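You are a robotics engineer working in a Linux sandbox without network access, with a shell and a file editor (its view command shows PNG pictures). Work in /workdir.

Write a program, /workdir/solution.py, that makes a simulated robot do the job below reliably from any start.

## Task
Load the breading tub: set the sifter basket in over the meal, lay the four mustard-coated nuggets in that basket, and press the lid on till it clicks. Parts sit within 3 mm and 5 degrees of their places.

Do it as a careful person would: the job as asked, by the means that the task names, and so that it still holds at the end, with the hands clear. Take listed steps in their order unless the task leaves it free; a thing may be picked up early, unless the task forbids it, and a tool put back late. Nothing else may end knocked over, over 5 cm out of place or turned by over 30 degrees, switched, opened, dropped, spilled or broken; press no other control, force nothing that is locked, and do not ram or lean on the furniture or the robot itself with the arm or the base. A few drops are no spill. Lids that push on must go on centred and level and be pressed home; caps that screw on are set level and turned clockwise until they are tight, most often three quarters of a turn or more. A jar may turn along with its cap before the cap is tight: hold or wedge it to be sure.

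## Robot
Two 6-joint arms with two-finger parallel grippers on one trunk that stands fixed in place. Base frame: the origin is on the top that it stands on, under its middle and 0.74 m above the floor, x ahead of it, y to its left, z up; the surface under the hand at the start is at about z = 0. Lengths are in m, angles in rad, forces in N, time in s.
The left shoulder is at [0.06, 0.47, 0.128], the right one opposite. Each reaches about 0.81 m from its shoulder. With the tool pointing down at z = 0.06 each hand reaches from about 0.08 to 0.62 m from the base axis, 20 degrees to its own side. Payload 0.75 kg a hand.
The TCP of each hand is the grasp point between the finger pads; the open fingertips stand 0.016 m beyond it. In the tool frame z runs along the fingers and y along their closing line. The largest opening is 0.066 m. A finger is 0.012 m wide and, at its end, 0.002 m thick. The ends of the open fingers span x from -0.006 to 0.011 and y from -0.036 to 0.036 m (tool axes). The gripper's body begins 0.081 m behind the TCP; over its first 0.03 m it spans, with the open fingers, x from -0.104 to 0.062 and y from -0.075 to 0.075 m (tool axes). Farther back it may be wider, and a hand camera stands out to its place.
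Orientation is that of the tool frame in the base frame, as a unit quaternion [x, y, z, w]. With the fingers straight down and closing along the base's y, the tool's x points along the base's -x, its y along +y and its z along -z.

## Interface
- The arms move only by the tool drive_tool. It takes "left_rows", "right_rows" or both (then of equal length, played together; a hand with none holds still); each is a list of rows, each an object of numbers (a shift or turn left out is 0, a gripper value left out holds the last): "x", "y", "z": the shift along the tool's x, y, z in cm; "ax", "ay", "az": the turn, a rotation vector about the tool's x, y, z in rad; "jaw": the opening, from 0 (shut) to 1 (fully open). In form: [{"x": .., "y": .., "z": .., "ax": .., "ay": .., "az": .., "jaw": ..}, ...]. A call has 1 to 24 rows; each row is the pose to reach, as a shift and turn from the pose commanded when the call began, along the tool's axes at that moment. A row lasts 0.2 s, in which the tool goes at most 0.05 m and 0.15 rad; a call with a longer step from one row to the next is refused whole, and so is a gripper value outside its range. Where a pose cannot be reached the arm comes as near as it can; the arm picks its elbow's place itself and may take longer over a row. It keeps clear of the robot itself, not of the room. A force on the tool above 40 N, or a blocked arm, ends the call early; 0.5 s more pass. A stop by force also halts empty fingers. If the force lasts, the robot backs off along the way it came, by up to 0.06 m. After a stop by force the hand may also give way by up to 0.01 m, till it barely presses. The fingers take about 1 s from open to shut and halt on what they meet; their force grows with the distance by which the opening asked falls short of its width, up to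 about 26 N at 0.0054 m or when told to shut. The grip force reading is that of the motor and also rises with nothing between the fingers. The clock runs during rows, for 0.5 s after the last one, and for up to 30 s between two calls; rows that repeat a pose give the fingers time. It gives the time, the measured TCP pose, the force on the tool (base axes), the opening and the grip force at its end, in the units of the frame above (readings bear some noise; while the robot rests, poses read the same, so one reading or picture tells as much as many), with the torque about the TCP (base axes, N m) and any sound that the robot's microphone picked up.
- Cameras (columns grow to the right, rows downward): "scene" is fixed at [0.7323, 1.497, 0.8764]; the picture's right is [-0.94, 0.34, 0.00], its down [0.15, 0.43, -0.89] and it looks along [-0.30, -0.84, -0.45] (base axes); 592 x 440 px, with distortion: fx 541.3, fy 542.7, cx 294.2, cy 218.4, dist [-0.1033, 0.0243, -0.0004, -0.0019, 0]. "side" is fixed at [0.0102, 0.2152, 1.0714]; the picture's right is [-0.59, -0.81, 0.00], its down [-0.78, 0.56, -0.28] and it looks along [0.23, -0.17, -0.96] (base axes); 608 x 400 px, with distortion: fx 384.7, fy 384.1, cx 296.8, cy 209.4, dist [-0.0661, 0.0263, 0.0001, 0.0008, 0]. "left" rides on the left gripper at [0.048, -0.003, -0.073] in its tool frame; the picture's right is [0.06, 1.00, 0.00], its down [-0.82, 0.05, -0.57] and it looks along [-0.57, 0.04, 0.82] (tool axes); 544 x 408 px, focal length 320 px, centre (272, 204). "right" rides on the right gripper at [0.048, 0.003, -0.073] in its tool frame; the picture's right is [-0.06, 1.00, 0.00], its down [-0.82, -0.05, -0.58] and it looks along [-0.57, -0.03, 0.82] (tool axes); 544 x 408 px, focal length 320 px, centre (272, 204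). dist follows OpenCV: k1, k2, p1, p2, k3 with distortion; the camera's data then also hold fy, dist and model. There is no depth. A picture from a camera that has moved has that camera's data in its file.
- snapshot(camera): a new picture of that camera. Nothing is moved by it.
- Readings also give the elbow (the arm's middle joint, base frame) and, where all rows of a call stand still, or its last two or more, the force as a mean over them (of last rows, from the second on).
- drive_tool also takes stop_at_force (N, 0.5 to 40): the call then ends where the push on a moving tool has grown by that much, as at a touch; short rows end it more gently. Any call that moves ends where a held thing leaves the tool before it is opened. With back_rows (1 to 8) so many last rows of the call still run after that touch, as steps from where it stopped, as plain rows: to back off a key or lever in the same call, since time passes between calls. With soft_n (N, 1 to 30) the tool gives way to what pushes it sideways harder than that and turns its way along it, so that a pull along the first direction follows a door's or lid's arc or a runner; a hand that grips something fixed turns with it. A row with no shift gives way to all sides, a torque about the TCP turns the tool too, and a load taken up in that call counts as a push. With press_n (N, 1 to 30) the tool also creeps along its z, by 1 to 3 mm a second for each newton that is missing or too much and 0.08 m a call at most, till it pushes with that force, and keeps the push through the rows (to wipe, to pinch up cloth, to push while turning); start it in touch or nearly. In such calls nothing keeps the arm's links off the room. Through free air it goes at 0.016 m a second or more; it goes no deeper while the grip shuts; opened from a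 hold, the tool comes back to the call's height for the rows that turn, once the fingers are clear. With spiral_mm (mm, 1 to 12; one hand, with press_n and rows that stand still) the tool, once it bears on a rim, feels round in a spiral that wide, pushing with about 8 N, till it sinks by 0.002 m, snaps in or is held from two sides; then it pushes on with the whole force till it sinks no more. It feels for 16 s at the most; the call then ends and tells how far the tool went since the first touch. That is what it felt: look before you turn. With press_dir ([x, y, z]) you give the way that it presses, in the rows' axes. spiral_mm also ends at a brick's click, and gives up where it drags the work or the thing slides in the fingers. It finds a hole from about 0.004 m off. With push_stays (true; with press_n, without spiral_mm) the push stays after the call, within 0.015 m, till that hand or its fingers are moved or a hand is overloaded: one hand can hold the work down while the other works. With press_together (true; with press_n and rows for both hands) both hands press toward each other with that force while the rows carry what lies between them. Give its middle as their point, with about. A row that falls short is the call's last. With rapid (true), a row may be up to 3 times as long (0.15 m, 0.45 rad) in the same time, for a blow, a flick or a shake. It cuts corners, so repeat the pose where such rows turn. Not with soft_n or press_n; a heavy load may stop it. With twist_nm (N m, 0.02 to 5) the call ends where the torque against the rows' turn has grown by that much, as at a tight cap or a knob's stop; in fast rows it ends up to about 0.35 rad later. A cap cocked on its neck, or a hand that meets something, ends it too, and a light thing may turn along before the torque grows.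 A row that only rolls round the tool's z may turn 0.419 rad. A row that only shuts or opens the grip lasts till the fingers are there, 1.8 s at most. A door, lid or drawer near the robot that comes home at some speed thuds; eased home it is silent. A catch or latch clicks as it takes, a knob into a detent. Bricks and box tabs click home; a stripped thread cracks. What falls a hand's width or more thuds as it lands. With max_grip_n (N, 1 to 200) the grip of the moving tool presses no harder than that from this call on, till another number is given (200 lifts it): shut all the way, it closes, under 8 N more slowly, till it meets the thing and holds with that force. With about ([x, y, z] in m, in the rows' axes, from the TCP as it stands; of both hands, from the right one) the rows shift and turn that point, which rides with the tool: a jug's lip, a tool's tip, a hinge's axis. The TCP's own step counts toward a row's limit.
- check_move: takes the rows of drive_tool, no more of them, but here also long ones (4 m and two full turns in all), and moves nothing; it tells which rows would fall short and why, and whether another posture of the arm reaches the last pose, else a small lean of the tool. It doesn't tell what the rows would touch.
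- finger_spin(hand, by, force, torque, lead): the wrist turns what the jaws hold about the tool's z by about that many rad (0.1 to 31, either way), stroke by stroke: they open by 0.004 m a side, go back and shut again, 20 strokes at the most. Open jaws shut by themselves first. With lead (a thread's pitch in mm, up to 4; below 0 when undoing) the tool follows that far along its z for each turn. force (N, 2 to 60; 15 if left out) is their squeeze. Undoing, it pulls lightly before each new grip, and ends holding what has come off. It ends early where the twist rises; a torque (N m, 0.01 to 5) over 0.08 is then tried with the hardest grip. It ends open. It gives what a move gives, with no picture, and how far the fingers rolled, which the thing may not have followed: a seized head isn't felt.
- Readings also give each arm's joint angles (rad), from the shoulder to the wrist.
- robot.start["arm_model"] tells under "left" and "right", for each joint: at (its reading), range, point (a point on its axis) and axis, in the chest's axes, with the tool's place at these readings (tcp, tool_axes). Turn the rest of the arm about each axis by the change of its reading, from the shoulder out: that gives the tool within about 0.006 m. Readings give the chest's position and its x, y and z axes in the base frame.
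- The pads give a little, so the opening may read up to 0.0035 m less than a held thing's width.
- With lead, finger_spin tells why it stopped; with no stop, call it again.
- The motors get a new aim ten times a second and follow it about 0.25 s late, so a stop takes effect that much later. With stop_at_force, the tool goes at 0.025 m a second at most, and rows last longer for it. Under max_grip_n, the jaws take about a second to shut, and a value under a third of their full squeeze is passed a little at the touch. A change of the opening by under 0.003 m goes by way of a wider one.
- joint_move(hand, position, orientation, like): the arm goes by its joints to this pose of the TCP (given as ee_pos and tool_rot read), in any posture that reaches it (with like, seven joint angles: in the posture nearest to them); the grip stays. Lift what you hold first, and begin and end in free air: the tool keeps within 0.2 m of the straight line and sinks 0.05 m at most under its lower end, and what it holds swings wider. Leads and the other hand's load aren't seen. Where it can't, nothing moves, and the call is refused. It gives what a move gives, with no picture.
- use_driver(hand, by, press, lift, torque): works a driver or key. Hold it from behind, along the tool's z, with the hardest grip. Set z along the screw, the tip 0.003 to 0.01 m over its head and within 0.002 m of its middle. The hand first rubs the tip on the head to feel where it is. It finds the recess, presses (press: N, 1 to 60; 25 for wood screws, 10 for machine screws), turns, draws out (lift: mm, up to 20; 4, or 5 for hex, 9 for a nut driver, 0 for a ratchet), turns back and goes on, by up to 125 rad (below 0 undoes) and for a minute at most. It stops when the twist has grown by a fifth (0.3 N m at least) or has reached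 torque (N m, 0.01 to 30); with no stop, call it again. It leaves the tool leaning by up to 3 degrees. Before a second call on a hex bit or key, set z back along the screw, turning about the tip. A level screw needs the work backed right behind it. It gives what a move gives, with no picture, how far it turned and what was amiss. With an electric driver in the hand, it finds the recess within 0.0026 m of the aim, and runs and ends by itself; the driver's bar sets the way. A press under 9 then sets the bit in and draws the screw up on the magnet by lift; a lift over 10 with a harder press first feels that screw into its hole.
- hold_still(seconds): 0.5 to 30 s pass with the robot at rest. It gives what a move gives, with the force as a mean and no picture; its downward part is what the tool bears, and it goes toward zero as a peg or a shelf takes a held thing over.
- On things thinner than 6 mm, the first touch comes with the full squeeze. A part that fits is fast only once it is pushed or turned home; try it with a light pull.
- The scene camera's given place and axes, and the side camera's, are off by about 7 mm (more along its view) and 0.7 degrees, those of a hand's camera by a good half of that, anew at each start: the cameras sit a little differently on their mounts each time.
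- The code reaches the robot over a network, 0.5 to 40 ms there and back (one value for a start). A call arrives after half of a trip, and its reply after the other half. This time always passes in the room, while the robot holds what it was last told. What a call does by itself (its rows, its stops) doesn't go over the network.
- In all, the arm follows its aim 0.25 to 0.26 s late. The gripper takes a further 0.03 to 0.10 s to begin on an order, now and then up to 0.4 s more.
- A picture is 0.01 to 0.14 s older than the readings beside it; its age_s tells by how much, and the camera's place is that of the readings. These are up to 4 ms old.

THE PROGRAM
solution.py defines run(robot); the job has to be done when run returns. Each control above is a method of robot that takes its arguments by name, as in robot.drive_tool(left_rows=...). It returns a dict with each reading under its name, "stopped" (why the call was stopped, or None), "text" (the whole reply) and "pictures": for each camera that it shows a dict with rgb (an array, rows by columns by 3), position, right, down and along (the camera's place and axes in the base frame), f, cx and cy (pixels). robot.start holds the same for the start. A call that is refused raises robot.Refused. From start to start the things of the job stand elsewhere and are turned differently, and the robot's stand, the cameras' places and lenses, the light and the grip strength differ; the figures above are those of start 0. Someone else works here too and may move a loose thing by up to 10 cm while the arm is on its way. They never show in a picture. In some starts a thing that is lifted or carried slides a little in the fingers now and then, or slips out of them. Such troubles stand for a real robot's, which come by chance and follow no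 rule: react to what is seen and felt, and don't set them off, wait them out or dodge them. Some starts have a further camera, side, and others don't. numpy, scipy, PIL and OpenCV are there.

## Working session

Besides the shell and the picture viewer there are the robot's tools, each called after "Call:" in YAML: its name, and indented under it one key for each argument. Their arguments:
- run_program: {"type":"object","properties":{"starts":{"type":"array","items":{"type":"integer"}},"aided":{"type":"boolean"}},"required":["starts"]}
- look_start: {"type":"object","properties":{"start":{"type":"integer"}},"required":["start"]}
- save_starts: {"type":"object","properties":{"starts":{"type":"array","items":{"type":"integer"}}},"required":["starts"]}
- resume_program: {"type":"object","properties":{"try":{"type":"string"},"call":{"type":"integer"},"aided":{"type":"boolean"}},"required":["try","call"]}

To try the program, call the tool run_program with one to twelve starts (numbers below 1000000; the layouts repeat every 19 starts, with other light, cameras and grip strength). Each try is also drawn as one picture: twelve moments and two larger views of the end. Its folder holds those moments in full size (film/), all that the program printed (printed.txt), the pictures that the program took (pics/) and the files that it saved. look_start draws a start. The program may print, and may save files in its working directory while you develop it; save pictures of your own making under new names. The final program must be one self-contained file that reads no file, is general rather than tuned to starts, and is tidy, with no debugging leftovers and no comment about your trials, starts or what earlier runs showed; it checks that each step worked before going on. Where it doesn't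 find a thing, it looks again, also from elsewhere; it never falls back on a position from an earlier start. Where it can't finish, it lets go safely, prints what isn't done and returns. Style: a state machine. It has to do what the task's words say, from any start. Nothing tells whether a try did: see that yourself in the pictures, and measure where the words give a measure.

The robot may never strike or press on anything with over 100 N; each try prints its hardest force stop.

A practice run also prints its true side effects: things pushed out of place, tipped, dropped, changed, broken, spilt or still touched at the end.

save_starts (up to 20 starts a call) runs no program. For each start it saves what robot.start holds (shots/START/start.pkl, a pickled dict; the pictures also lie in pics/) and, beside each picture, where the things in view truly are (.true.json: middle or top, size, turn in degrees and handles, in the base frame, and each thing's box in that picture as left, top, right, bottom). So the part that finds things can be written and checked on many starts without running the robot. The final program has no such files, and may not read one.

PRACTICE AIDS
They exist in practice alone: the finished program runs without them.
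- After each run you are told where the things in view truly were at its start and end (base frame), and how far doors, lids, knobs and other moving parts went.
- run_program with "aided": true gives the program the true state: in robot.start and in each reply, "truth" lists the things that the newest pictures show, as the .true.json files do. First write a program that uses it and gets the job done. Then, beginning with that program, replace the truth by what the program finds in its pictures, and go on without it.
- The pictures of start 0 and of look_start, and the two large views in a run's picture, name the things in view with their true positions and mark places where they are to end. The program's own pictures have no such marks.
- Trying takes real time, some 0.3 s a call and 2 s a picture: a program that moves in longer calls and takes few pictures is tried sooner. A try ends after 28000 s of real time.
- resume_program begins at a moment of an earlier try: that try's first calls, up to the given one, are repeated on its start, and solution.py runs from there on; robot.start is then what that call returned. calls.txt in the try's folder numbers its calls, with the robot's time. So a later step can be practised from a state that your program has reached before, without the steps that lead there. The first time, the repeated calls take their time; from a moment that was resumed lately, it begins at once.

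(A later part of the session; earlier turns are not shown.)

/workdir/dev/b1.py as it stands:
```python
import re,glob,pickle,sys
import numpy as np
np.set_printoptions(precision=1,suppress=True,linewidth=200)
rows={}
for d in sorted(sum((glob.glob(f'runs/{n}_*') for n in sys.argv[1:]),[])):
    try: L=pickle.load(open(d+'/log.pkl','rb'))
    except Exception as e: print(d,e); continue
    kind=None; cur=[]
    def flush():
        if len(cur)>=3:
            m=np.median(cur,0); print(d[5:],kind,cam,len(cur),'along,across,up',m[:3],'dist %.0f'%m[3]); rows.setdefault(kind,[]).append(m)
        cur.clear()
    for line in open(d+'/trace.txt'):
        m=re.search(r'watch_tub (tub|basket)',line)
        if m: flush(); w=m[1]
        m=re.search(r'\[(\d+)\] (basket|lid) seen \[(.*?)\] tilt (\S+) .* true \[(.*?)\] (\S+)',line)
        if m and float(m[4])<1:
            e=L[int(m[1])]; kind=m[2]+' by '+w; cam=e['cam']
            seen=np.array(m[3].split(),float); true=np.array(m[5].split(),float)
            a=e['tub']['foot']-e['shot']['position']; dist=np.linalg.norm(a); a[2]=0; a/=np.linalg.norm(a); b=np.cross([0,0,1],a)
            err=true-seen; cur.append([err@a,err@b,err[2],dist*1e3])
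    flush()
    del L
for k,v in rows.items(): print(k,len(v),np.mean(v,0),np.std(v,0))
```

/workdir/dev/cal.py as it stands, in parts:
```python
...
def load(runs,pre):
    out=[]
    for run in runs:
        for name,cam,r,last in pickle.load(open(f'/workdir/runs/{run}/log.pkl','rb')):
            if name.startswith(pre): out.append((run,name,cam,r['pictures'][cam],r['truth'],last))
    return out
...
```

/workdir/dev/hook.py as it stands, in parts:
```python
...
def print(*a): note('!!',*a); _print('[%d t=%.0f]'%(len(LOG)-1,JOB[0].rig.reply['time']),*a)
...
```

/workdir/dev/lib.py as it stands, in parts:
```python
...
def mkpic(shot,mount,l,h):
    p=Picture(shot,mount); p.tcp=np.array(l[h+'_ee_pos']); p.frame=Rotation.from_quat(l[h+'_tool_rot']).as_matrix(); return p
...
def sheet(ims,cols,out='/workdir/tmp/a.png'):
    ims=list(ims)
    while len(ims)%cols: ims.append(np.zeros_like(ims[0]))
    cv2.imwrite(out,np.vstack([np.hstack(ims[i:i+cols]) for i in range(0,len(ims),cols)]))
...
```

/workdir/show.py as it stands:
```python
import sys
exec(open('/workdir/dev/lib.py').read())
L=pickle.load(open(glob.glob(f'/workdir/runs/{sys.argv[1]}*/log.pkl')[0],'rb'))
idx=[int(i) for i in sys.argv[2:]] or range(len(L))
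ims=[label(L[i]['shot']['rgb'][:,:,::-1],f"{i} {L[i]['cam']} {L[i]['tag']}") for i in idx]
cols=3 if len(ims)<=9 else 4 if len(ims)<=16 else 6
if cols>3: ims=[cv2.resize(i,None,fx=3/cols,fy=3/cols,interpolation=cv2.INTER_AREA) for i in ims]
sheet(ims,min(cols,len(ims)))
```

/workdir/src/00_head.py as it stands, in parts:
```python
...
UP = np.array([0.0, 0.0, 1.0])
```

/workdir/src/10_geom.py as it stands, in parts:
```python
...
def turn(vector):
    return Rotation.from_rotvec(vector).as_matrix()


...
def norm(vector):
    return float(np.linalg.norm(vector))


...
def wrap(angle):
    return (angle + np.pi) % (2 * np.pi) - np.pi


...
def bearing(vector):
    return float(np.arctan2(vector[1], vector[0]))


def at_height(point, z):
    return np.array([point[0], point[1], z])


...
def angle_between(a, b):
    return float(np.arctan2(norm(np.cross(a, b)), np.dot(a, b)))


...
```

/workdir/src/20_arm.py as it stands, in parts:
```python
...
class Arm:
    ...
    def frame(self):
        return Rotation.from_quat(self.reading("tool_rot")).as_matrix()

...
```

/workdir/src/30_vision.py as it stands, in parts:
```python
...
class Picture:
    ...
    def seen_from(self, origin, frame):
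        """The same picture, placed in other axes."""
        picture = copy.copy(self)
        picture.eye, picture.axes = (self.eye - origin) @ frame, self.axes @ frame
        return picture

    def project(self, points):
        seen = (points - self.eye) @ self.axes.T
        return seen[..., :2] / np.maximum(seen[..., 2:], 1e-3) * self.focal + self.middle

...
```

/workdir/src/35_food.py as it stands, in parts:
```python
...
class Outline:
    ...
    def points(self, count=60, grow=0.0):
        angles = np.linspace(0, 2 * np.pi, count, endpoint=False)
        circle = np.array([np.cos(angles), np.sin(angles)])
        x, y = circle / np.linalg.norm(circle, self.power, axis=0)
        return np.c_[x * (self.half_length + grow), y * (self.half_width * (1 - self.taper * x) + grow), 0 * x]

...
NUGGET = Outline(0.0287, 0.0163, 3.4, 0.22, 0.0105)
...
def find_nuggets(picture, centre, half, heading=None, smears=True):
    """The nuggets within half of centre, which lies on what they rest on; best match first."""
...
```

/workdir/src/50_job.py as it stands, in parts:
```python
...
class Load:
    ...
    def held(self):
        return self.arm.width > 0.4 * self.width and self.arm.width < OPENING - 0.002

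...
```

```bash
cd /workdir; sed -i "s/kind=None; cur=\[\]/kind=None; cur=[]; w='?'/" dev/b1.py; python dev/b1.py 016 017 018; grep -n "basket seen" -B3 runs/016_start40/trace.txt | head -8
```

```text
016_start40 lid by ? right 30 along,across,up [-1.2 -0.1  0.9] dist 413
016_start43 lid by ? right 22 along,across,up [ 0.2 -0.1  0. ] dist 408
016_start45 basket by ? right 21 along,across,up [ 0.5 -0.5  0.5] dist 408
016_start47 lid by ? right 19 along,across,up [-1.5 -0.5  1.3] dist 404
016_start50 lid by ? right 18 along,across,up [-1.7 -0.2  0.9] dist 409
016_start72 lid by ? right 23 along,across,up [-0.2  0.  -0.1] dist 401
017_start45 basket by tub right 6 along,across,up [-1.4 -0.5  2.5] dist 406
017_start45 basket by basket right 8 along,across,up [ 0.9 -0.1  0.7] dist 406
017_start45 lid by basket right 7 along,across,up [ 1.4 -0.8 -0.6] dist 410
017_start55 basket by tub right 10 along,across,up [-1.3  0.3  1.3] dist 406
017_start55 lid by basket right 7 along,across,up [ 1.3 -0.4 -1.5] dist 409
017_start56 basket by tub right 8 along,across,up [-0.6  0.8  2.1] dist 412
017_start56 lid by basket right 11 along,across,up [ 0.9 -0.5 -1.6] dist 412
017_start57 basket by tub right 6 along,across,up [-1.7  0.3  2.2] dist 404
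017_start57 lid by basket right 6 along,across,up [ 1.8  0.7 -1. ] dist 409
017_start61 basket by tub right 7 along,across,up [-1.6 -0.4  1.7] dist 405
017_start61 basket by basket left 5 along,across,up [ 0.4  0.3 -0.6] dist 450
017_start61 lid by basket right 10 along,across,up [-0.2 -0.5  0.5] dist 410
017_start65 basket by tub right 6 along,across,up [-0.9  0.4  1.9] dist 362
017_start65 lid by basket right 10 along,across,up [ 1.6 -0.6 -2.8] dist 364
018_start58 basket by tub right 9 along,across,up [-0.3  0.1  1.8] dist 362
018_start58 lid by basket right 6 along,across,up [ 1.3 -0.  -2.4] dist 404
018_start60 basket by tub right 11 along,across,up [-1.2  2.3  1.6] dist 400
018_start60 basket by basket left 9 along,across,up [ 0.   0.2 -0.1] dist 412
018_start60 basket by basket left 11 along,across,up [ 0.7 -0.6 -0.8] dist 410
018_start60 lid by basket right 6 along,across,up [ 0.6  0.  -2.1] dist 406
018_start63 basket by tub right 25 along,across,up [ 1.9 -1.1  1.3] dist 400
018_start67 basket by tub right 6 along,across,up [-1.3  0.5  1.4] dist 404
018_start67 lid by basket right 7 along,across,up [ 0.7 -0.2 -2.1] dist 406
018_start68 basket by tub right 8 along,across,up [-1.7  0.1  1.7] dist 405
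018_start68 basket by basket left 10 along,across,up [ 0.4 -0.  -0.2] dist 455
018_start68 lid by basket right 6 along,across,up [ 1.6  0.5 -1.6] dist 404
018_start70 basket by tub right 9 along,across,up [-1.1  0.3  1.9] dist 365
018_start70 basket by basket right 6 along,across,up [ 0.2 -1.1 -0.5] dist 412
018_start70 lid by basket right 6 along,across,up [ 0.7 -0.4 -1.5] dist 409
018_start71 basket by tub right 11 along,across,up [-1.1 -0.3  1.4] dist 400
018_start71 basket by basket left 7 along,across,up [ 0.   0.1 -0.6] dist 409
018_start71 basket by basket left 7 along,across,up [ 0.1  0.6 -0.6] dist 409
018_start71 lid by basket right 6 along,across,up [ 1.3 -0.6 -2.2] dist 404
018_start73 basket by tub right 7 along,across,up [-1.3 -0.2  1.3] dist 412
018_start73 basket by basket left 8 along,across,up [-0.2  0.5 -0.7] dist 405
018_start73 lid by basket right 4 along,across,up [ 1.5 -0.3 -1.5] dist 413
lid by ? 5 [ -0.8  -0.2   0.6 407. ] [0.7 0.2 0.6 4. ]
basket by ? 1 [  0.5  -0.5   0.5 408.2] [0. 0. 0. 0.]
basket by tub 14 [ -1.    0.2   1.7 396. ] [ 0.9  0.7  0.4 17.6]
basket by basket 9 [  0.3  -0.   -0.4 418.5] [ 0.3  0.5  0.4 18.5]
lid by basket 13 [  1.1  -0.2  -1.6 404.7] [ 0.5  0.4  0.8 12. ]
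10-   [6] grip left 22.3 33.0
11-SET_BASKET t=36 cpu 5
12-   [7] tub [ 297.  -121.5  -12.1] 0.00 []
13:   [8] basket seen [-16.1  -3.3 118.2] tilt 0.8 s0.89 true [-16.  -5. 119.] 1
14:   [9] basket seen [  0.9   0.5 101.8] tilt 0.5 s0.90 true [  0.  -1. 104.] 0
15:   [10] basket seen [ 0.7  0.1 70.6] tilt 0.1 s0.90 true [ 0. -1. 72.] 0
16:   [11] basket seen [-0.2  0.7 54.5] tilt 0.0 s0.91 true [-1.  0. 56.] 0
17:   [12] basket seen [ 1.9 -0.  46.8] tilt 0.9 s0.90 true [ 1. -1. 48.] 1
```

```bash
cd /workdir; grep -vE "seen \[|press \[" runs/018_start58/trace.txt | cut -c1-200 | tail -n +18
```

```text
   [19] dish [ 347.  -254.5] 2 s0.32
   [20] nuggets_outside ['[ 487. -275.] 120 s1.59', '[ 394.  -123.5] 0 s1.52', '[ 391.  -195.5] 90 s1.48', '[ 221.5 -242. ] -150 s0.99']
   [20] dish [ 354.5 -257.5] 2 s0.50
   [21] nuggets_outside ['[ 489. -278.] 120 s1.81', '[ 390. -199.] -70 s0.97']
   [21] refit [ 353. -262.] 2 s0.52
   [21] grasp right [ 493.3 -286.2   21.6] head 143 lean [-7.8  5.9] open 48 clear 6.6 cost 7.6
   [22] close_in ['[ 490. -281.] 125 s1.02']
   [23] close_in ['[ 490. -280.] 125 s0.99']
   [23] lower right short 0.0 miss [0.7 0.7 0. ] [1.1 0.6 2.9]
   [23] grip right 37.8 9.9
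LAY_NUGGET t=118 cpu 19
   [24] look_past_nugget []
   [24] place [37.4  6.4 28.6] head 30 lean [12.  10.7] open 49 clear 4.5 cost 2.6
   [25] look_past_nugget []
   [25] lay_nugget basket [358.1  12.3  36.2] tilt 1.1 s0.81 n264
   [25] place [37.4  6.4 28.6] head 30 lean [12.1 10.7] open 49 clear 4.5 cost 2.6
   [26] look_past_nugget ['[-1. -5.] -7 s0.60']
   [26] follow [358.5  11.7  35.8] tilt 1.1 s0.78 n188
   [26] place [37.3  6.4 28.6] head 29 lean [12.1 10.6] open 49 clear 4.5 cost 2.6
   [26] lower right short 0.0 miss [-0.5 -0.3 -3. ] [-2.5 -1.8  2.8]
ASSESS t=144 cpu 22
   [27] tub [358.2  19.2  -0.1] 0.92 ['basket'] [ 0.7 -0.4 -1.8] tilt 0.4 true [ 0.  0. 38.] 0 laid ['48@11 s1.01']
TAKE_NUGGET t=152 cpu 23
   [28] nuggets_outside ['[ 389.5 -195.5] 90 s1.45', '[ 392.5 -123.5] 0 s1.45', '[ 220. -239.] -165 s0.82']
   [28] dish [ 351.5 -259. ] 2 s0.53
   [29] nuggets_outside ['[ 397.5 -124.5] -5 s1.60', '[ 394.5 -197.5] 95 s1.46']
   [29] refit [ 356. -259.] 2 s0.79
   [29] grasp right [ 394.5 -197.8   25.5] head 95 lean [-0.  0.] open 66 clear 13.6 cost 1.4
   [30] close_in ['[ 399.5 -198.5] -55 s0.77']
!! TAKE_NUGGET: the nugget isn't where it was
RECOVER t=170 cpu 28
ASSESS t=178 cpu 28
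   [31] tub [358.7  19.6   0. ] 0.84 ['basket'] [ 0.7 -0.4 -1.7] tilt 0.4 true [ 0.  0. 38.] 0 laid ['48@10 s1.01']
TAKE_NUGGET t=187 cpu 29
   [32] nuggets_outside ['[ 220. -242.] -150 s1.62', '[ 389.5 -197. ] 90 s1.47', '[ 392.5 -126.5] 0 s1.44']
   [32] dish [ 351.5 -260.5] 2 s0.53
   [33] nuggets_outside ['[ 224. -240.] -150 s1.61']
   [33] refit [ 357.5 -256. ] 3 s0.47
   [33] grasp right [ 225.4 -238.9   22.1] head 19 lean [18.5  6.2] open 56 clear 9.1 cost 3.0
   [34] close_in ['[ 228. -238.] -155 s1.16']
   [35] close_in ['[ 228. -237.] -155 s1.11']
   [35] lower right short 0.0 miss [1.  0.8 1.2] [0.4 0.8 3. ]
   [35] grip right 34.9 10.0
LAY_NUGGET t=220 cpu 33
   [36] look_past_nugget ['[2. 3.] 3 s0.68']
   [36] place [-6.6 46.2 30.4] head 75 lean [ 5.  18.8] open 46 clear 5.1 cost 1.7
   [37] look_past_nugget ['[4. 5.] 7 s0.67']
   [37] lay_nugget basket [357.4  14.1  35.7] tilt 0.8 s0.77 n202
   [37] place [-6.6 46.2 30.4] head 75 lean [ 5.  18.8] open 46 clear 5.1 cost 1.7
   [38] look_past_nugget ['[-3.  0.] 3 s0.71']
   [38] follow [360.3  14.2  36.7] tilt 0.8 s0.74 n126
   [38] place [-6.6 46.2 30.4] head 75 lean [ 5.  18.8] open 44 clear 5.1 cost 1.7
   [38] lower right short 0.0 miss [-0.5  0.7  1.7] [0.1 0.8 2.5]
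ASSESS t=245 cpu 36
   [39] tub [358.4  19.1   0.1] 0.91 ['basket'] [ 0.6 -0.4 -1.8] tilt 0.5 true [ 0.  0. 38.] 0 laid ['47@96 s1.07', '48@11 s1.01']
TAKE_NUGGET t=253 cpu 37
   [40] nuggets_outside ['[ 392.5 -197. ] 90 s1.49', '[ 392.5 -126.5] 0 s1.48']
   [40] dish [ 354.5 -259. ] 2 s0.55
   [41] nuggets_outside ['[ 397.5 -125. ] -5 s1.69', '[ 396.5 -197. ] 90 s1.27']
   [41] refit [ 359. -259.] 2 s0.81
   [41] grasp right [ 397.6 -197.5   25.5] head 67 lean [-0.  0.] open 66 clear 14.0 cost 3.9
   [42] close_in ['[ 396.5 -197. ] 95 s1.10']
   [43] close_in ['[ 397.5 -197. ] 98 s0.97']
   [43] lower right short 0.0 miss [0.5 1.  0.6] [1.  1.2 2.9]
   [43] grip right 34.3 10.0
LAY_NUGGET t=285 cpu 42
   [44] look_past_nugget ['[-4.  0.] 7 s0.91']
   [44] place [-43.6  -6.5  26.8] head 30 lean [-0.  0.] open 45 clear 4.9 cost 1.9
   [45] look_past_nugget ['[-3. -3.] -7 s0.86']
   [45] lay_nugget basket [358.3  13.7  36.7] tilt 0.7 s0.79 n232
   [45] place [-43.6  -6.5  26.8] head 30 lean [-0.  0.] open 44 clear 4.9 cost 1.9
   [46] look_past_nugget ['[-4.  2.] 7 s0.90']
   [46] follow [358.1  14.4  36.6] tilt 0.6 s0.68 n202
   [46] place [-43.6  -6.5  26.8] head 30 lean [-0.  0.] open 44 clear 4.9 cost 1.9
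   [46] lower right short 0.0 miss [-0.5  0.4  0.6] [-2.4 -3.   0.9]
ASSESS t=308 cpu 45
   [47] tub [358.3  19.1   0.5] 0.89 ['basket'] [ 0.7 -0.5 -1.8] tilt 0.5 true [ 0.  0. 38.] 0 laid ['48@-169 s1.10', '47@96 s1.10', '48@11 s1.00']
TAKE_NUGGET t=316 cpu 46
   [48] nuggets_outside ['[ 391. -125.] 0 s1.48']
   [48] dish [ 354.5 -259. ] 2 s0.53
   [49] nuggets_outside ['[ 401. -124.] 0 s1.78']
   [49] refit [ 363.5 -260.5] 3 s0.54
   [49] grasp right [ 401.  -123.2   21.6] head 90 lean [0.  9.7] open 66 clear 10.3 cost 7.7
   [50] close_in ['[ 402. -125.] 0 s1.08']
   [51] close_in ['[ 402. -124.] -3 s1.07']
   [51] lower right short 0.0 miss [ 0.9 -0.2  0.9] [1.2 1.3 2.9]
   [51] grip right 59.3 6.4
   [51] slide [11.5  9.6  0. ]
TAKE_NUGGET t=352 cpu 53
   [52] nuggets_outside ['[ 407.5 -114.5] 0 s1.40']
   [52] dish [ 354.5 -260.5] 2 s0.56
   [53] nuggets_outside ['[ 414.5 -112.5] 0 s1.73']
   [53] refit [ 363.5 -260.5] 3 s0.44
   [53] grasp right [ 411.1 -114.1   24.2] head 180 lean [-9.7  6.9] open 42 clear 4.5 cost 7.6
   [54] close_in ['[ 417.5 -114.5] -5 s1.15']
   [55] close_in ['[ 417.5 -112.5] -5 s1.15']
   [55] lower right short 0.0 miss [ 1.  -0.7  1.8] [1.  0.8 2.9]
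   [55] grip right 32.6 10.1
   [55] heard None stopped stopped in row 2 (right hand): the held thing left the tool; the commanded pose is now the measured one
!! TAKE_NUGGET: the right hand was stopped in row 2 (right hand): the held thing left the tool; the commanded pose is now the measured one
RECOVER t=383 cpu 59
ASSESS t=393 cpu 59
   [56] tub [358.7  19.6   0.2] 0.83 ['basket'] [ 0.7 -0.5 -1.8] tilt 0.4 true [ 0.  0. 38.] 0 laid ['47@97 s1.15', '48@-169 s1.13', '48@11 s1.04']
TAKE_NUGGET t=406 cpu 60
   [57] nuggets_outside []
   [57] dish [ 354.5 -257.5] 2 s0.59
   [58] nuggets_outside ['[ 408.5 -107.5] -5 s1.81']
   [58] refit [ 363.5 -262. ] 3 s0.40
   [58] grasp right [ 411.7 -107.4   21.6] head 152 lean [-8.6  4.6] open 56 clear 5.2 cost 7.4
   [59] close_in ['[ 409.5 -109.5] -10 s1.13']
   [60] close_in ['[ 409.5 -108.5] -10 s1.14']
   [60] lower right short 0.0 miss [ 0.2 -0.4  0.2] [1.7 0.9 2.3]
   [60] grip right 30.8 9.9
LAY_NUGGET t=443 cpu 67
   [61] look_past_nugget ['[-9.  1.] 3 s0.84']
   [61] place [  9.9 -52.7  30.7] head 105 lean [-1.   3.8] open 42 clear 4.1 cost 3.0
   [62] look_past_nugget ['[2. 0.] 7 s0.73']
   [62] lay_nugget basket [355.2  12.1  35.2] tilt 1.4 s0.79 n235
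   [62] place [  9.9 -52.7  30.7] head 105 lean [-1.   3.8] open 42 clear 4.1 cost 3.0
   [63] look_past_nugget ['[-20.  -1.] -3 s0.80']
   [63] follow [355.1  12.6  35.4] tilt 1.1 s0.73 n198
   [63] place [ 14.5 -69.   32.7] head 105 lean [-1.   3.8] open 42 clear -6.5 cost 27.3
   [63] lower right short 5.8 miss [-1.9  3.8  5.8] [-3.3  0.9  7.1]
ASSESS t=467 cpu 70
   [64] tub [357.4  14.3   0.3] 0.83 ['basket'] [ 0.8 -1.8 -1.8] tilt 0.5 true [ 1. -2. 38.] 0 laid ['47@97 s1.16', '48@-169 s1.14', '48@11 s1.04', '60@-75 s0.87']
TAKE_LID t=476 cpu 71
   [65] locate lid [317.2 544.9  13.7] tilt 2.8 s1.00 n88
   [66] take_round lid [321.4 539.7   7.9] tilt 3.8 s1.00 n73
   [67] take_round lid [322.2 538.7   6.7] tilt 3.8 s1.00 n62
   [67] lower left short 0.0 miss [ 0.2 -0.2  0.3] [1.  1.3 2.5]
   [67] grip left 31.8 33.0
SET_LID t=494 cpu 72
   [68] watch_tub basket [353.6   6.3  33.2] tilt 1.2 s0.80 n360
   [68] watched [353.    7.3  -4.8] tilt 1.2 26
PRESS_LID t=516 cpu 75
   [74] heard snap stopped None
ASSESS t=528 cpu 75
   [75] tub [355.7  15.9  -1. ] 0.00 ['lid', 'basket'] [ 0.8 -1.8 -1.8] tilt 0.5 true [ 1. -2. 38.] 0 laid ['47@97 s1.16', '48@-169 s1.14', '48@11 s1.04', '60@-75 s0.87']
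WITHDRAW t=533 cpu 80
```

```bash
cd /workdir; python show.py 018_start58 58 60 61 62 63 64; python - <<'E'
import pickle
L=pickle.load(open('/workdir/runs/018_start58/log.pkl','rb'))
for i in (58,60,61,62,63,64,75):
    print(i,L[i]['last']['right_width'],L[i]['last']['right_ee_pos'],[ (t['centre'],t.get('tilt'),t.get('foot_top_z')) for t in L[i]['truth'] if 'nugget' in t['name']])
print([t for t in L[64]['truth'] if 'nugget' in t['name']][0])
E
```

```text
58 0.0654 [0.3969, -0.1173, 0.1761] [([0.352, 0.062, 0.053], 0, [0.042, 0.063]), ([0.402, 0.021, 0.053], 0, [0.042, 0.063]), ([0.308, 0.009, 0.053], 0, [0.042, 0.063]), ([0.409, -0.105, 0.011], 0, [0.0, 0.021])]
60 0.0654 [0.4202, -0.115, 0.0671] [([0.352, 0.062, 0.053], 0, [0.042, 0.063]), ([0.402, 0.021, 0.053], 0, [0.042, 0.063]), ([0.308, 0.009, 0.053], 0, [0.042, 0.063]), ([0.409, -0.105, 0.011], 0, [0.0, 0.021])]
61 0.0306 [0.4111, -0.1085, 0.1612] [([0.352, 0.062, 0.053], 0, [0.042, 0.063]), ([0.402, 0.021, 0.053], 0, [0.042, 0.063]), ([0.308, 0.009, 0.053], 0, [0.042, 0.063]), ([0.403, -0.102, 0.153], 0, [0.142, 0.163])]
62 0.0306 [0.3681, -0.0339, 0.159] [([0.352, 0.062, 0.053], 0, [0.042, 0.063]), ([0.402, 0.021, 0.053], 0, [0.042, 0.063]), ([0.308, 0.009, 0.053], 0, [0.042, 0.063]), ([0.364, -0.025, 0.149], 6, [0.135, 0.163])]
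63 0.0306 [0.3654, -0.0382, 0.1205] [([0.352, 0.062, 0.053], 0, [0.042, 0.063]), ([0.402, 0.021, 0.053], 0, [0.042, 0.063]), ([0.308, 0.009, 0.053], 0, [0.042, 0.063]), ([0.362, -0.03, 0.11], 7, [0.096, 0.125])]
64 0.066 [0.3764, -0.4233, 0.181] [([0.349, 0.056, 0.053], 0, [0.042, 0.063]), ([0.401, 0.015, 0.053], 0, [0.042, 0.063]), ([0.307, 0.002, 0.053], 0, [0.042, 0.063]), ([0.362, -0.042, 0.063], 28, [0.04, 0.087])]
75 0.066 [0.3765, -0.4227, 0.1802] [([0.349, 0.056, 0.053], 0, [0.042, 0.063]), ([0.401, 0.016, 0.053], 0, [0.042, 0.063]), ([0.307, 0.003, 0.053], 0, [0.042, 0.063]), ([0.362, -0.042, 0.063], 28, [0.04, 0.087])]
{'name': 'mustard-coated catfish nugget', 'centre': [0.349, 0.056, 0.053], 'size': [0.036, 0.06, 0.021], 'yaw': 170.0, 'tilt': 0, 'foot_top_z': [0.042, 0.063]}
```

View /workdir/tmp/a.png

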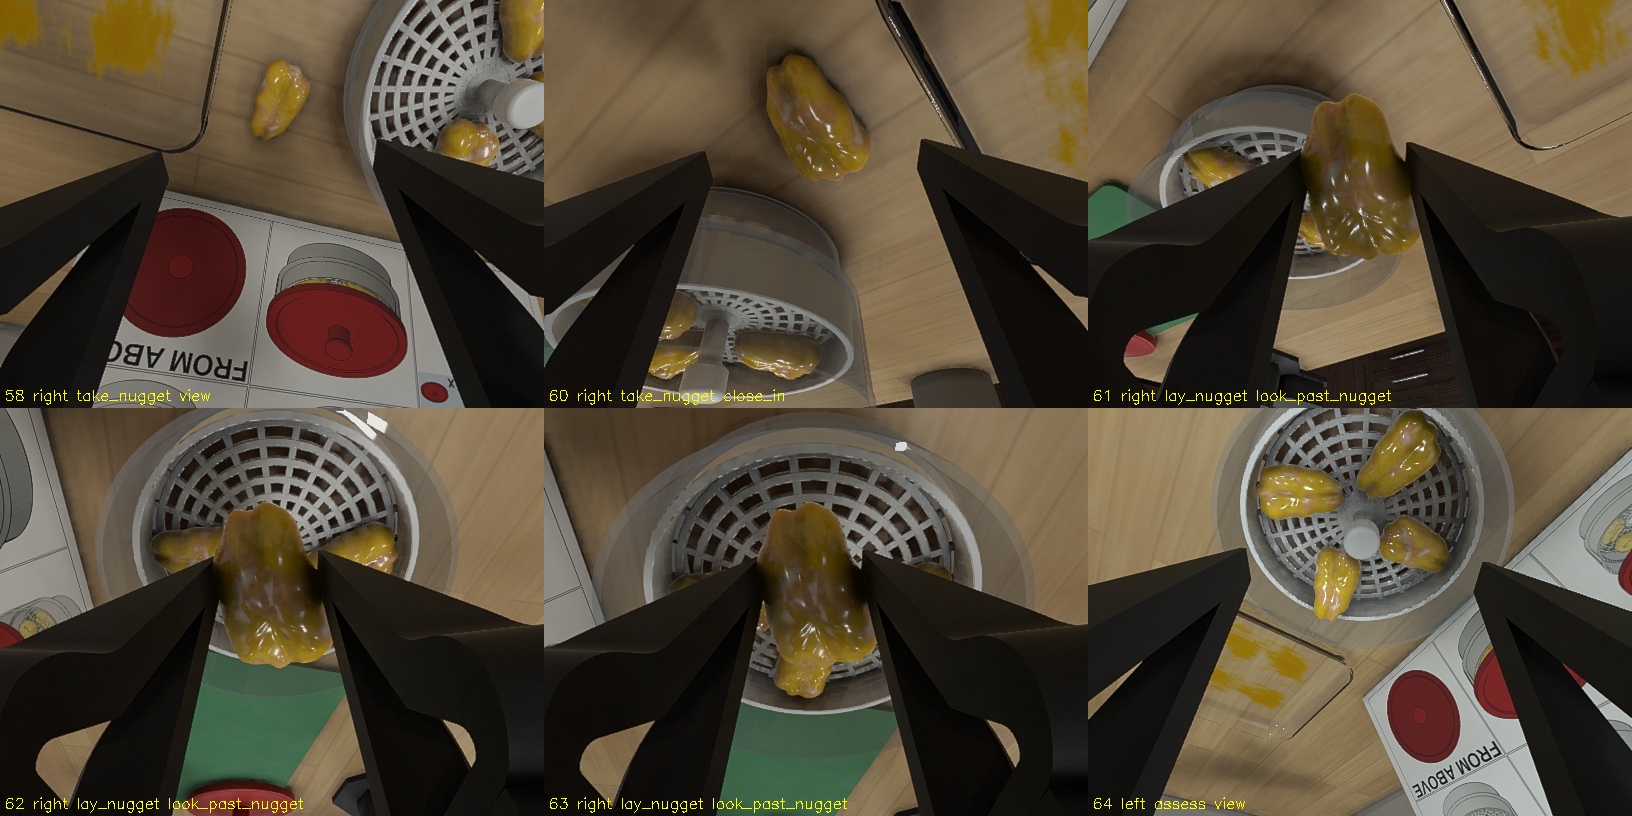

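```bash
cd /workdir; grep -vE "seen \[|press \[|nuggets_outside|dish|refit" runs/018_start60/trace.txt | cut -c1-190 | awk '/\[6[0-9]\]/{f=1} f' | head -50; echo; grep -E "tub \[|^SET|^TAKE_B|PRESS" runs/018_start68/trace.txt | cut -c1-170; python show.py 018_start60 64 65 66 67 68 69
```

```text
   [60] grasp right [ 480.7 -279.7   25.6] head 170 lean [-10.8  -5.1] open 66 clear 4.0 cost 14.3
   [61] close_in ['[ 482.5 -282.5] -95 s1.06']
   [62] close_in ['[ 479.5 -281.5] -95 s1.07']
   [62] lower right short 0.0 miss [-1.2 -0.5  0.3] [2.1 1.8 1.6]
   [62] grip right 54.5 6.3
   [62] slide [ 6.3 17.4  0. ]
TAKE_NUGGET t=335 cpu 47
   [64] grasp right [ 484.8 -264.7   24.6] head -133 lean [-5.   4.7] open 66 clear 5.6 cost 7.4
   [65] close_in ['[ 484. -273.] -105 s1.10']
   [66] close_in ['[ 481. -272.] -105 s1.01']
   [66] lower right short 2.7 miss [0.5 0.3 2.7] [-7.5 -2.4  0.9]
   [66] grip right 25.7 7.1
LAY_NUGGET t=377 cpu 53
!! LAY_NUGGET: the nugget has slipped out
RECOVER t=377 cpu 53
ASSESS t=384 cpu 53
   [67] tub [ 395.4 -110.1    0.2] 0.80 ['basket'] [ 0.4 -0.6 -2. ] tilt 2.1 true [ 0. -1. 38.] 0 laid ['44@86 s1.17', '40@1 s1.07', '45@179 s0.99']
TAKE_NUGGET t=393 cpu 53
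   [69] grasp right [ 481.7 -261.3   24.6] head -123 lean [-5.8  3.7] open 66 clear 2.0 cost 11.3
   [70] close_in ['[ 481. -270.] -100 s1.11']
   [71] close_in ['[ 478. -269.] -100 s1.01']
   [71] lower right short 0.0 miss [-0.4 -1.4  0.3] [1.4 0.7 3.7]
   [71] grip right 39.4 9.8
LAY_NUGGET t=426 cpu 59
   [72] look_past_nugget ['[17. -4.] -7 s0.58']
   [72] place [  2.8 -26.9  43.3] head -104 lean [ 7.3 16.9] open 50 clear 5.4 cost 5.5
   [73] look_past_nugget []
   [73] lay_nugget basket [ 393.7 -114.1   37.4] tilt 2.7 s0.82 n169
   [73] place [  2.1 -26.7  43.1] head -102 lean [ 7.3 16.6] open 50 clear 5.3 cost 5.6
   [74] look_past_nugget []
   [74] follow [ 391.3 -114.1   38. ] tilt 2.7 s0.73 n133
   [74] place [  1.5 -26.5  42.9] head -101 lean [ 7.2 16.5] open 50 clear 5.3 cost 5.6
   [74] lower right short 14.2 miss [ 2.7 -0.2 14.2] [-1.3 -2.2 11.7]
ASSESS t=448 cpu 62
   [75] tub [ 397.3 -107.7    0.3] 0.77 ['basket'] [ 1.9  2.9 -2.1] tilt 2.3 true [ 1.  2. 38.] 0 laid ['44@86 s1.15', '40@1 s1.05', '45@179 s0.98', '52@-99 s0.75']
TAKE_BASKET t=455 cpu 63
   [76] watch_tub basket [ 401.8 -114.5   38. ] tilt 0.7 s0.84 n319
   [76] watched [ 400.2 -117.9    0. ] tilt 0.7 27
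   [77] take_round basket [ 398.3 -105.4   38.7] tilt 2.3 s0.83 n259
   [78] take_round basket [ 395.5 -106.1   38.4] tilt 2.4 s0.79 n223
   [78] lower right short 0.0 miss [ 0.2 -0.3  0.1] [0.8 1.2 2.5]
   [78] grip right 22.6 32.1
SET_BASKET t=482 cpu 67
ASSESS t=502 cpu 70
   [90] tub [ 397.3 -108.2    0.6] 0.76 ['basket'] [-0.1  0.8 -2.2] tilt 2.0 true [-1.  0. 38.] 0 laid ['44@86 s1.17', '40@1 s1.07', '45@179 s0.99', '52@-99 s0.75']
TAKE_LID t=507 cpu 71
   [91] locate lid [319.9 426.5   8.8] tilt 3.4 s1.00 n120
   [92] take_round lid [321.  412.6  12.7] tilt 6.6 s1.00 n72
   [93] take_round lid [317.2 412.1   9.1] tilt 6.2 s1.00 n70
   [93] lower left short 0.0 miss [ 2.2 -1.   1.6] [-3.  -0.5  9.3]

   [6] tub [182.5 -94.    4.8] 0.00 []
   [7] tub [179.5 -95.5  -0.2] 0.00 []
TAKE_BASKET t=66 cpu 34
SET_BASKET t=90 cpu 36
   [11] watch_tub tub [ 168.1 -104.7   -5.9] tilt 3.1 s0.79 n199
   [21] tub [179.1 -96.1  -0.5] 0.98 ['basket'] [-2.  -1.4 -1.9] tilt 2.5 true [-2. -2. 38.] 0 laid []
TAKE_BASKET t=132 cpu 40
SET_BASKET t=157 cpu 41
   [35] tub [181.1 -95.    0.9] 0.93 ['basket'] [ 0.4 -0.3 -1.9] tilt 2.2 true [ 0.  0. 38.] 0 laid []
   [44] tub [179.6 -95.3  -0.3] 0.99 ['basket'] [ 0.6 -0.4 -1.9] tilt 2.1 true [ 0. -1. 38.] 0 laid ['43@120 s1.03']
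   [52] tub [179.8 -95.3  -0.4] 0.99 ['basket'] [ 0.9 -0.2 -1.9] tilt 2.3 true [ 1. -1. 38.] 0 laid ['48@33 s1.13', '43@120 s1.02']
   [60] tub [178.9 -95.2  -0.1] 0.99 ['basket'] [ 1.3  1.3 -1.9] tilt 2.3 true [ 2.  1. 38.] 0 laid ['48@33 s1.13', '43@120 s1.03', '48@-147 s1.00']
   [68] tub [179.5 -95.1   0.2] 0.98 ['basket'] [ 1.3  1.3 -1.9] tilt 2.5 true [ 2.  2. 38.] 0 laid ['49@33 s1.12', '42@-57 s1.06', '43@120 s1.02', '46@-147 s1.00']
SET_LID t=436 cpu 83
PRESS_LID t=460 cpu 85
   [80] tub [178.3 -95.8  -1.8] 0.00 ['basket', 'lid'] [ 1.3  1.3 -1.9] tilt 2.5 true [ 2.  2. 38.] 0 laid ['49@33 s1.12', '42@-57 s1.06', '43@120 s1.02', '46@-147 s1.00'
```

View /workdir/tmp/a.png

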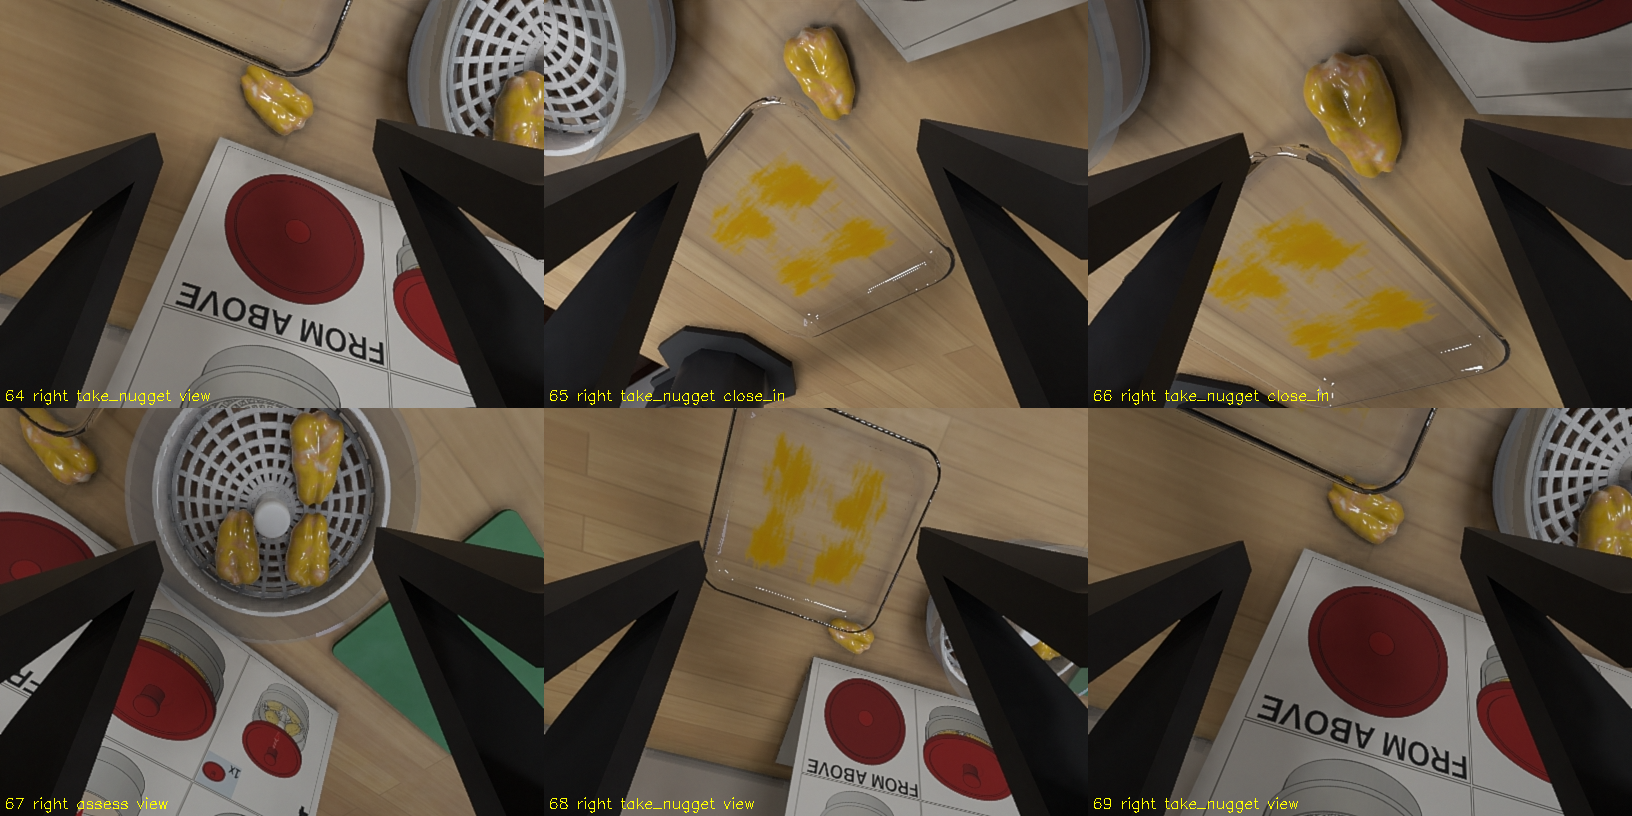

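```bash
cd /workdir; cat dev/lib.py; cat dev/h0.py | head -30; cat > dev/s0.py <<'E'
import glob,pickle
out=[]
for d in sorted(sum((glob.glob(f'runs/{n}_*') for n in ('016','017','018')),[])):
    L=pickle.load(open(d+'/log.pkl','rb'))
    for i,e in enumerate(L):
        if 'look_past' in e['tag']: out.append(dict(e,run=d[5:],i=i))
    del L
pickle.dump(out,open('tmp/held.pkl','wb')); print(len(out))
E
python dev/s0.py
```

```text
import glob, pickle, json, numpy as np, cv2, time
np.set_printoptions(precision=1,suppress=True,linewidth=170)
exec(''.join(open(f).read() for f in sorted(glob.glob('/workdir/src/*.py'))))
def startpic(d,h,mount=np.zeros(3)):
    return mkpic(d['pictures'][h],mount,d,h)
def mkpic(shot,mount,l,h):
    p=Picture(shot,mount); p.tcp=np.array(l[h+'_ee_pos']); p.frame=Rotation.from_quat(l[h+'_tool_rot']).as_matrix(); return p
def overlay(pic,items,s=1):
    im=cv2.resize(pic.rgb[:,:,::-1].copy(),None,fx=s,fy=s,interpolation=cv2.INTER_CUBIC)
    for rings,pose in items:
        for rg in rings:
            if rg.under: continue
            l,n,e,real=ring_edges(pic,pose,rg,1.5)
            if not len(l): continue
            u=pic.project(pose.foot+l@aligning(UP,pose.axis).T)
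            for a,b,r in zip(u,e,real): cv2.circle(im,tuple(((a+.5)*s-.5).round().astype(int)),0 if s==1 else 1,(255,0,0) if r and norm(a-b)<.9 else (0,0,255),-1)
    return im
def sheet(ims,cols,out='/workdir/tmp/a.png'):
    ims=list(ims)
    while len(ims)%cols: ims.append(np.zeros_like(ims[0]))
    cv2.imwrite(out,np.vstack([np.hstack(ims[i:i+cols]) for i in range(0,len(ims),cols)]))
NAMES={'tub':'breading tub','basket':'sifter basket','lid':'breading tub lid'}
def loadlog(run):
    out=[]
    for e in pickle.load(open(glob.glob(f'/workdir/runs/{run}*/log.pkl')[0],'rb')):
        h=e['cam']; l=e['last']
        e['pic']=mkpic(e['shot'],e['mount'],l,h)
        out.append(e)
    return out
def tfoot(e,name):
    t=[t for t in e['truth'] if t['name']==NAMES[name]]
    return at_height(t[0]['centre'],t[0]['foot_top_z'][0]) if t else None
def label(im,t): im=im.copy(); cv2.putText(im,t,(4,400),0,.5,(0,255,255),1); return im
# build the regression set
exec(open('/workdir/dev/lib.py').read())
import sys,os
SH={'tub':TUB,'basket':BASKET,'lid':LID}
def mk(e):
    p=mkpic(e['shot'],e['mount'],e['last'],e['cam'])
    if e['load'] and 'look_past' in e['tag']:
        _,mid,ax=e['load']; own=p.seen_from(p.tcp+p.frame@mid,p.frame@ax)
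        found=find_nuggets(own,-NUGGET.height*UP,0.02,heading=0.0,smears=False); slide=at_height(found[0].foot,0.0) if found else np.zeros(3)
        own.hide(slide+np.r_[NUGGET.points(20,-0.004)+0.006*UP,NUGGET.points(20,-0.002)-0.002*UP])
    return p
def exhaustive(p,shape,foot,rng):
    best=None
    cands=[]
    g=find_round(p,shape,Pose(foot),0.05)
    if g: cands.append(g)
    for k in range(60):
        if cands and max(c.score for c in cands)>0.8: break
        R=turn(rng.normal(0,0.05,3)); f=p.eye+R@(foot-p.eye)+rng.normal(0,0.004,3)
        q=fit_rings(p,shape.rings,Pose(f,R@UP),(10,7)+FINE_REACHES,(0.03,0.01,0.05)); q=fit_rings(p,shape.rings,q,FINE_REACHES)
        if q.score>0.5 and norm(q.foot-foot)<0.06 and q.tilt<0.2: cands.append(q)
    return max(cands,key=lambda c:c.count) if cands else None
if __name__=='__main__':
  rng=np.random.default_rng(0)
  for run in sys.argv[1:]:
    L=pickle.load(open(f'/workdir/runs/{run}/log.pkl','rb')); out=[]; seen=Counter(); prev=''
    for i,e in enumerate(L):
        if not e['truth']: continue
        tag=e['tag']; tub,bas,lid=(tfoot(e,n) for n in ('tub','basket','lid'))
        inb=tub is not None and bas is not None and apart(tub,bas)<0.01 and bas[2]<0.045
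262
```

```bash
cd /workdir; cat > dev/s1.py <<'E'
exec(open('/workdir/dev/lib.py').read())
D=pickle.load(open('tmp/held.pkl','rb')); ims=[]; S=[]
for k,e in enumerate(D):
    p=mkpic(e['shot'],e['mount'],e['last'],e['cam']); _,mid,ax=e['load']; own=p.seen_from(p.tcp+p.frame@mid,p.frame@ax)
    found=find_nuggets(own,-NUGGET.height*UP,0.02,heading=0.0,smears=False); s=at_height(found[0].foot,0.0) if found else None
    S.append(s[0]*1e3 if found else np.nan)
    if not found or abs(s[0])>0.005:
        im=p.rgb[:,:,::-1].copy()
        cv2.polylines(im,[np.int32(own.project(NUGGET.points()))],True,(0,255,0),1)
        if found: cv2.polylines(im,[np.int32(own.project(s+NUGGET.points()@turn(UP*found[0].heading).T))],True,(0,0,255),1)
        im=im[30:330,170:370].copy(); cv2.putText(im,e['run'][2]+':'+e['run'][9:]+' %d %.0f'%(e['i'],S[-1]),(2,290),0,.5,(0,255,255),1); ims.append(im)
print(len(ims),np.isnan(S).sum(),np.nanmedian(S),np.nanstd(S))
sheet(ims[:45],9)
E
python dev/s1.py
```

```text
18 6 5.551115123125783e-14 3.0730744574601125
```

View /workdir/tmp/a.png

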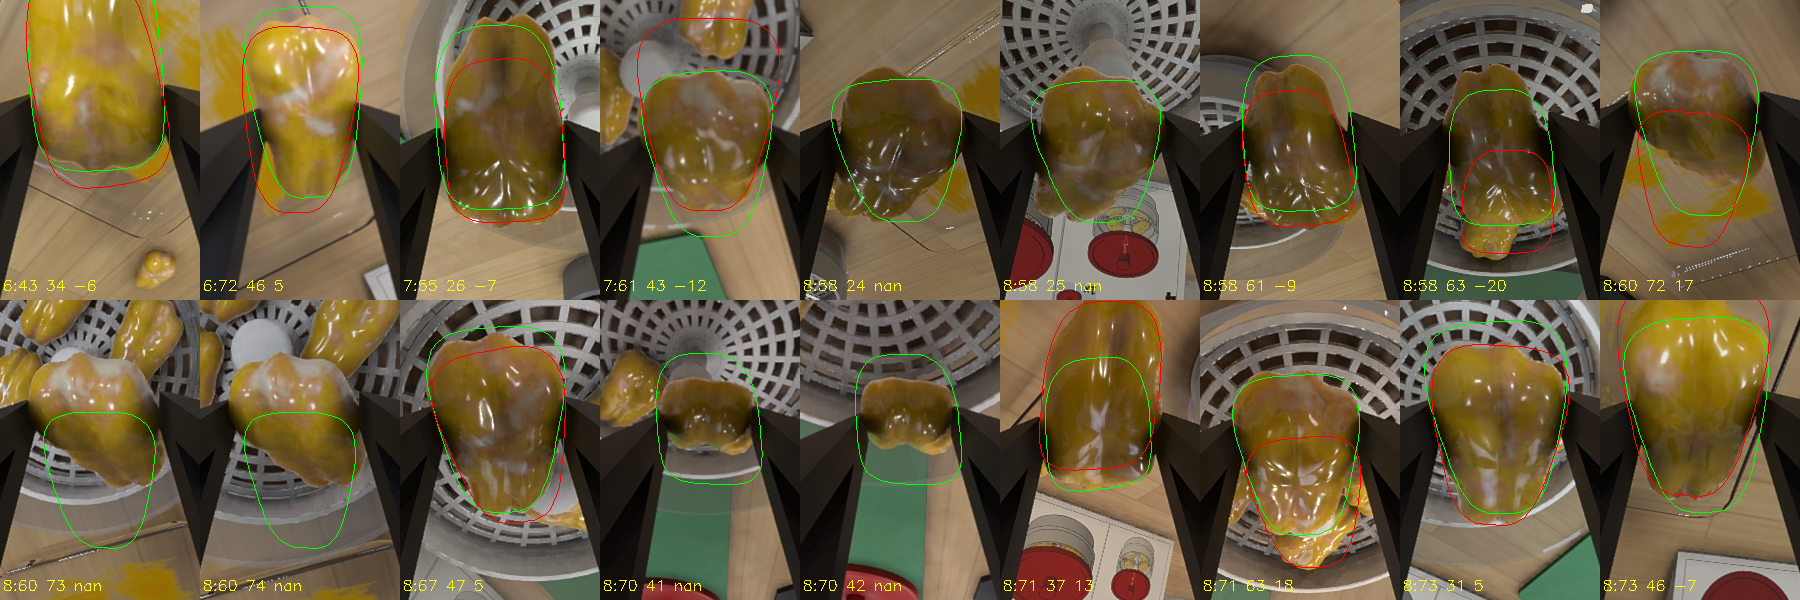

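```bash
cd /workdir; python - <<'E'
exec(open('/workdir/dev/lib.py').read())
D=pickle.load(open('tmp/held.pkl','rb')); prev=None
for e in D:
    l=e['last']; h=e['cam']; pos=np.array(l[h+'_ee_pos']); fr=Rotation.from_quat(l[h+'_tool_rot']).as_matrix(); _,mid,ax=e['load']
    N=[t for t in e['truth'] if 'nugget' in t['name']]; t=min(N,key=lambda t:norm(t['centre']-pos))
    if (e['run'],e['i']//10) in (('018_start71',3),('018_start70',4),('018_start60',7),('018_start58',2),('017_start61',4)) or abs(t['tilt']-np.degrees(angle_between(fr@ax[:,2],UP)))>8:
        print(e['run'],e['i'],'off',1e3*((t['centre']-pos-fr@mid)@(fr@ax)),'tilt',t['tilt'],'exp %.0f'%np.degrees(angle_between(fr@ax[:,2],UP)),'yaw %.0f'%np.degrees(wrap(2*(np.radians(t['yaw']+90)-bearing(fr@ax[:,0])))/2),'w',l[h+'_width'])
E
grep -A14 -E "^   \[35\]" runs/018_start71/trace.txt | cut -c1-160 | head -24;  grep -A14 -E "^   \[39\]" runs/018_start70/trace.txt | cut -c1-160 | head -20
```

```text
017_start61 42 off [ 0.2  2.3 -3.2] tilt 18 exp 0 yaw 2 w 0.0338
017_start61 43 off [ 2.9  2.7 -4.3] tilt 18 exp 0 yaw 2 w 0.0338
017_start61 44 off [14.8  2.  -4.7] tilt 12 exp 6 yaw 3 w 0.0338
018_start58 24 off [ 1.1 -5.5 -0.4] tilt 0 exp 0 yaw -26 w 0.0378
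018_start58 25 off [ 0.  -1.1 -0.2] tilt 8 exp 7 yaw -24 w 0.0378
018_start58 26 off [ 0.2 -2.1 -0.7] tilt 8 exp 7 yaw -25 w 0.0378
018_start60 39 off [ 3.4 -0.4 -4.1] tilt 20 exp 0 yaw -2 w 0.0333
018_start60 40 off [ 6.2  3.5 -3.5] tilt 27 exp 7 yaw -2 w 0.0333
018_start60 41 off [ 6.1  3.7 -3.3] tilt 23 exp 3 yaw -2 w 0.0333
018_start60 72 off [ 3.2  4.  -5. ] tilt 24 exp 0 yaw 16 w 0.0386
018_start60 73 off [-10.9   4.1  -6. ] tilt 45 exp 21 yaw 8 w 0.0385
018_start60 74 off [-10.4   4.   -6.1] tilt 47 exp 23 yaw 6 w 0.0385
018_start70 40 off [ -4.1   8.7 -10.2] tilt 43 exp 1 yaw -5 w 0.0263
018_start70 41 off [  1.9   5.8 -12.3] tilt 50 exp 5 yaw -5 w 0.0263
018_start70 42 off [  2.5   4.7 -12.8] tilt 47 exp 2 yaw -4 w 0.0263
018_start70 48 off [-1.8  2.4  0.6] tilt 0 exp 0 yaw 3 w 0.034
018_start70 49 off [ 5.7  5.6 -0.7] tilt 6 exp 7 yaw 3 w 0.034
018_start71 37 off [14.8  1.3  0.4] tilt 2 exp 1 yaw -4 w 0.0333
018_start71 38 off [0.8 3.4 0.1] tilt 1 exp 0 yaw -4 w 0.0333
018_start71 39 off [1.6 2.9 0. ] tilt 4 exp 2 yaw -4 w 0.0333
   [35] close_in ['[ 300. -275.] -150 s1.30']
   [36] close_in ['[ 302. -277.] -150 s0.99']
   [36] lower right short 0.0 miss [-0.  -0.3  0.9] [1.5 0.  2.9]
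   [36] grip right 33.3 10.0
LAY_NUGGET t=155 cpu 20
   [37] look_past_nugget ['[13. -1.] -7 s0.81']
   [37] place [-37.   -8.9  33.1] head 60 lean [ 3.8 20.3] open 44 clear 5.9 cost 1.1
   [38] look_past_nugget ['[ 0. -2.] -7 s0.78']
   [38] lay_nugget basket [248.9 -98.   39.7] tilt 2.6 s0.66 n191
   [38] place [-37.   -8.9  33.1] head 60 lean [ 3.8 20.3] open 44 clear 5.9 cost 1.1
   [39] look_past_nugget ['[ 0. -2.] -7 s0.75']
   [39] follow [ 251.2 -100.    40.4] tilt 2.5 s0.64 n171
   [39] place [-37.   -8.9  33.1] head 60 lean [ 3.8 20.3] open 44 clear 5.9 cost 1.1
   [39] lower right short 0.0 miss [0.6 0.5 0.8] [-0.8  0.8  3.1]
ASSESS t=179 cpu 26
   [39] close_in ['[ 216. -315.] -118 s0.85']
   [39] lower right short 0.0 miss [0.7 0.4 0.6] [-0.8  1.3  2.8]
   [39] grip right 28.9 10.2
LAY_NUGGET t=267 cpu 42
   [40] look_past_nugget ['[1. 2.] -3 s0.68']
   [40] place [-24.2  33.5  35.6] head 90 lean [ 5.4 14.1] open 37 clear 5.2 cost 1.8
   [41] look_past_nugget []
   [41] lay_nugget basket [260.8  36.5  40.7] tilt 3.4 s0.73 n227
   [41] place [-24.2  33.5  35.6] head 90 lean [ 5.3 14.2] open 37 clear 5.2 cost 1.8
   [42] look_past_nugget []
   [42] follow [258.6  34.8  37.3] tilt 3.4 s0.77 n157
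   [42] place [-24.2  33.5  35.6] head 90 lean [ 5.3 14.2] open 37 clear 5.2 cost 1.8
   [42] heard None stopped stopped in row 4 (right hand): the held thing left the tool; the commanded pose is now the measured one
!! LAY_NUGGET: the right hand was stopped in row 4 (right hand): the held thing left the tool; the commanded pose is now the measured one
RECOVER t=285 cpu 45
ASSESS t=296 cpu 45
   [43] tub [270.6  25.4   0.5] 0.94 ['basket'] [-1.3  2.8 -1.9] tilt 1.0 true [-2.  3. 38.] 0 laid ['49@29 s1.12', '47@115 s0.98']
```

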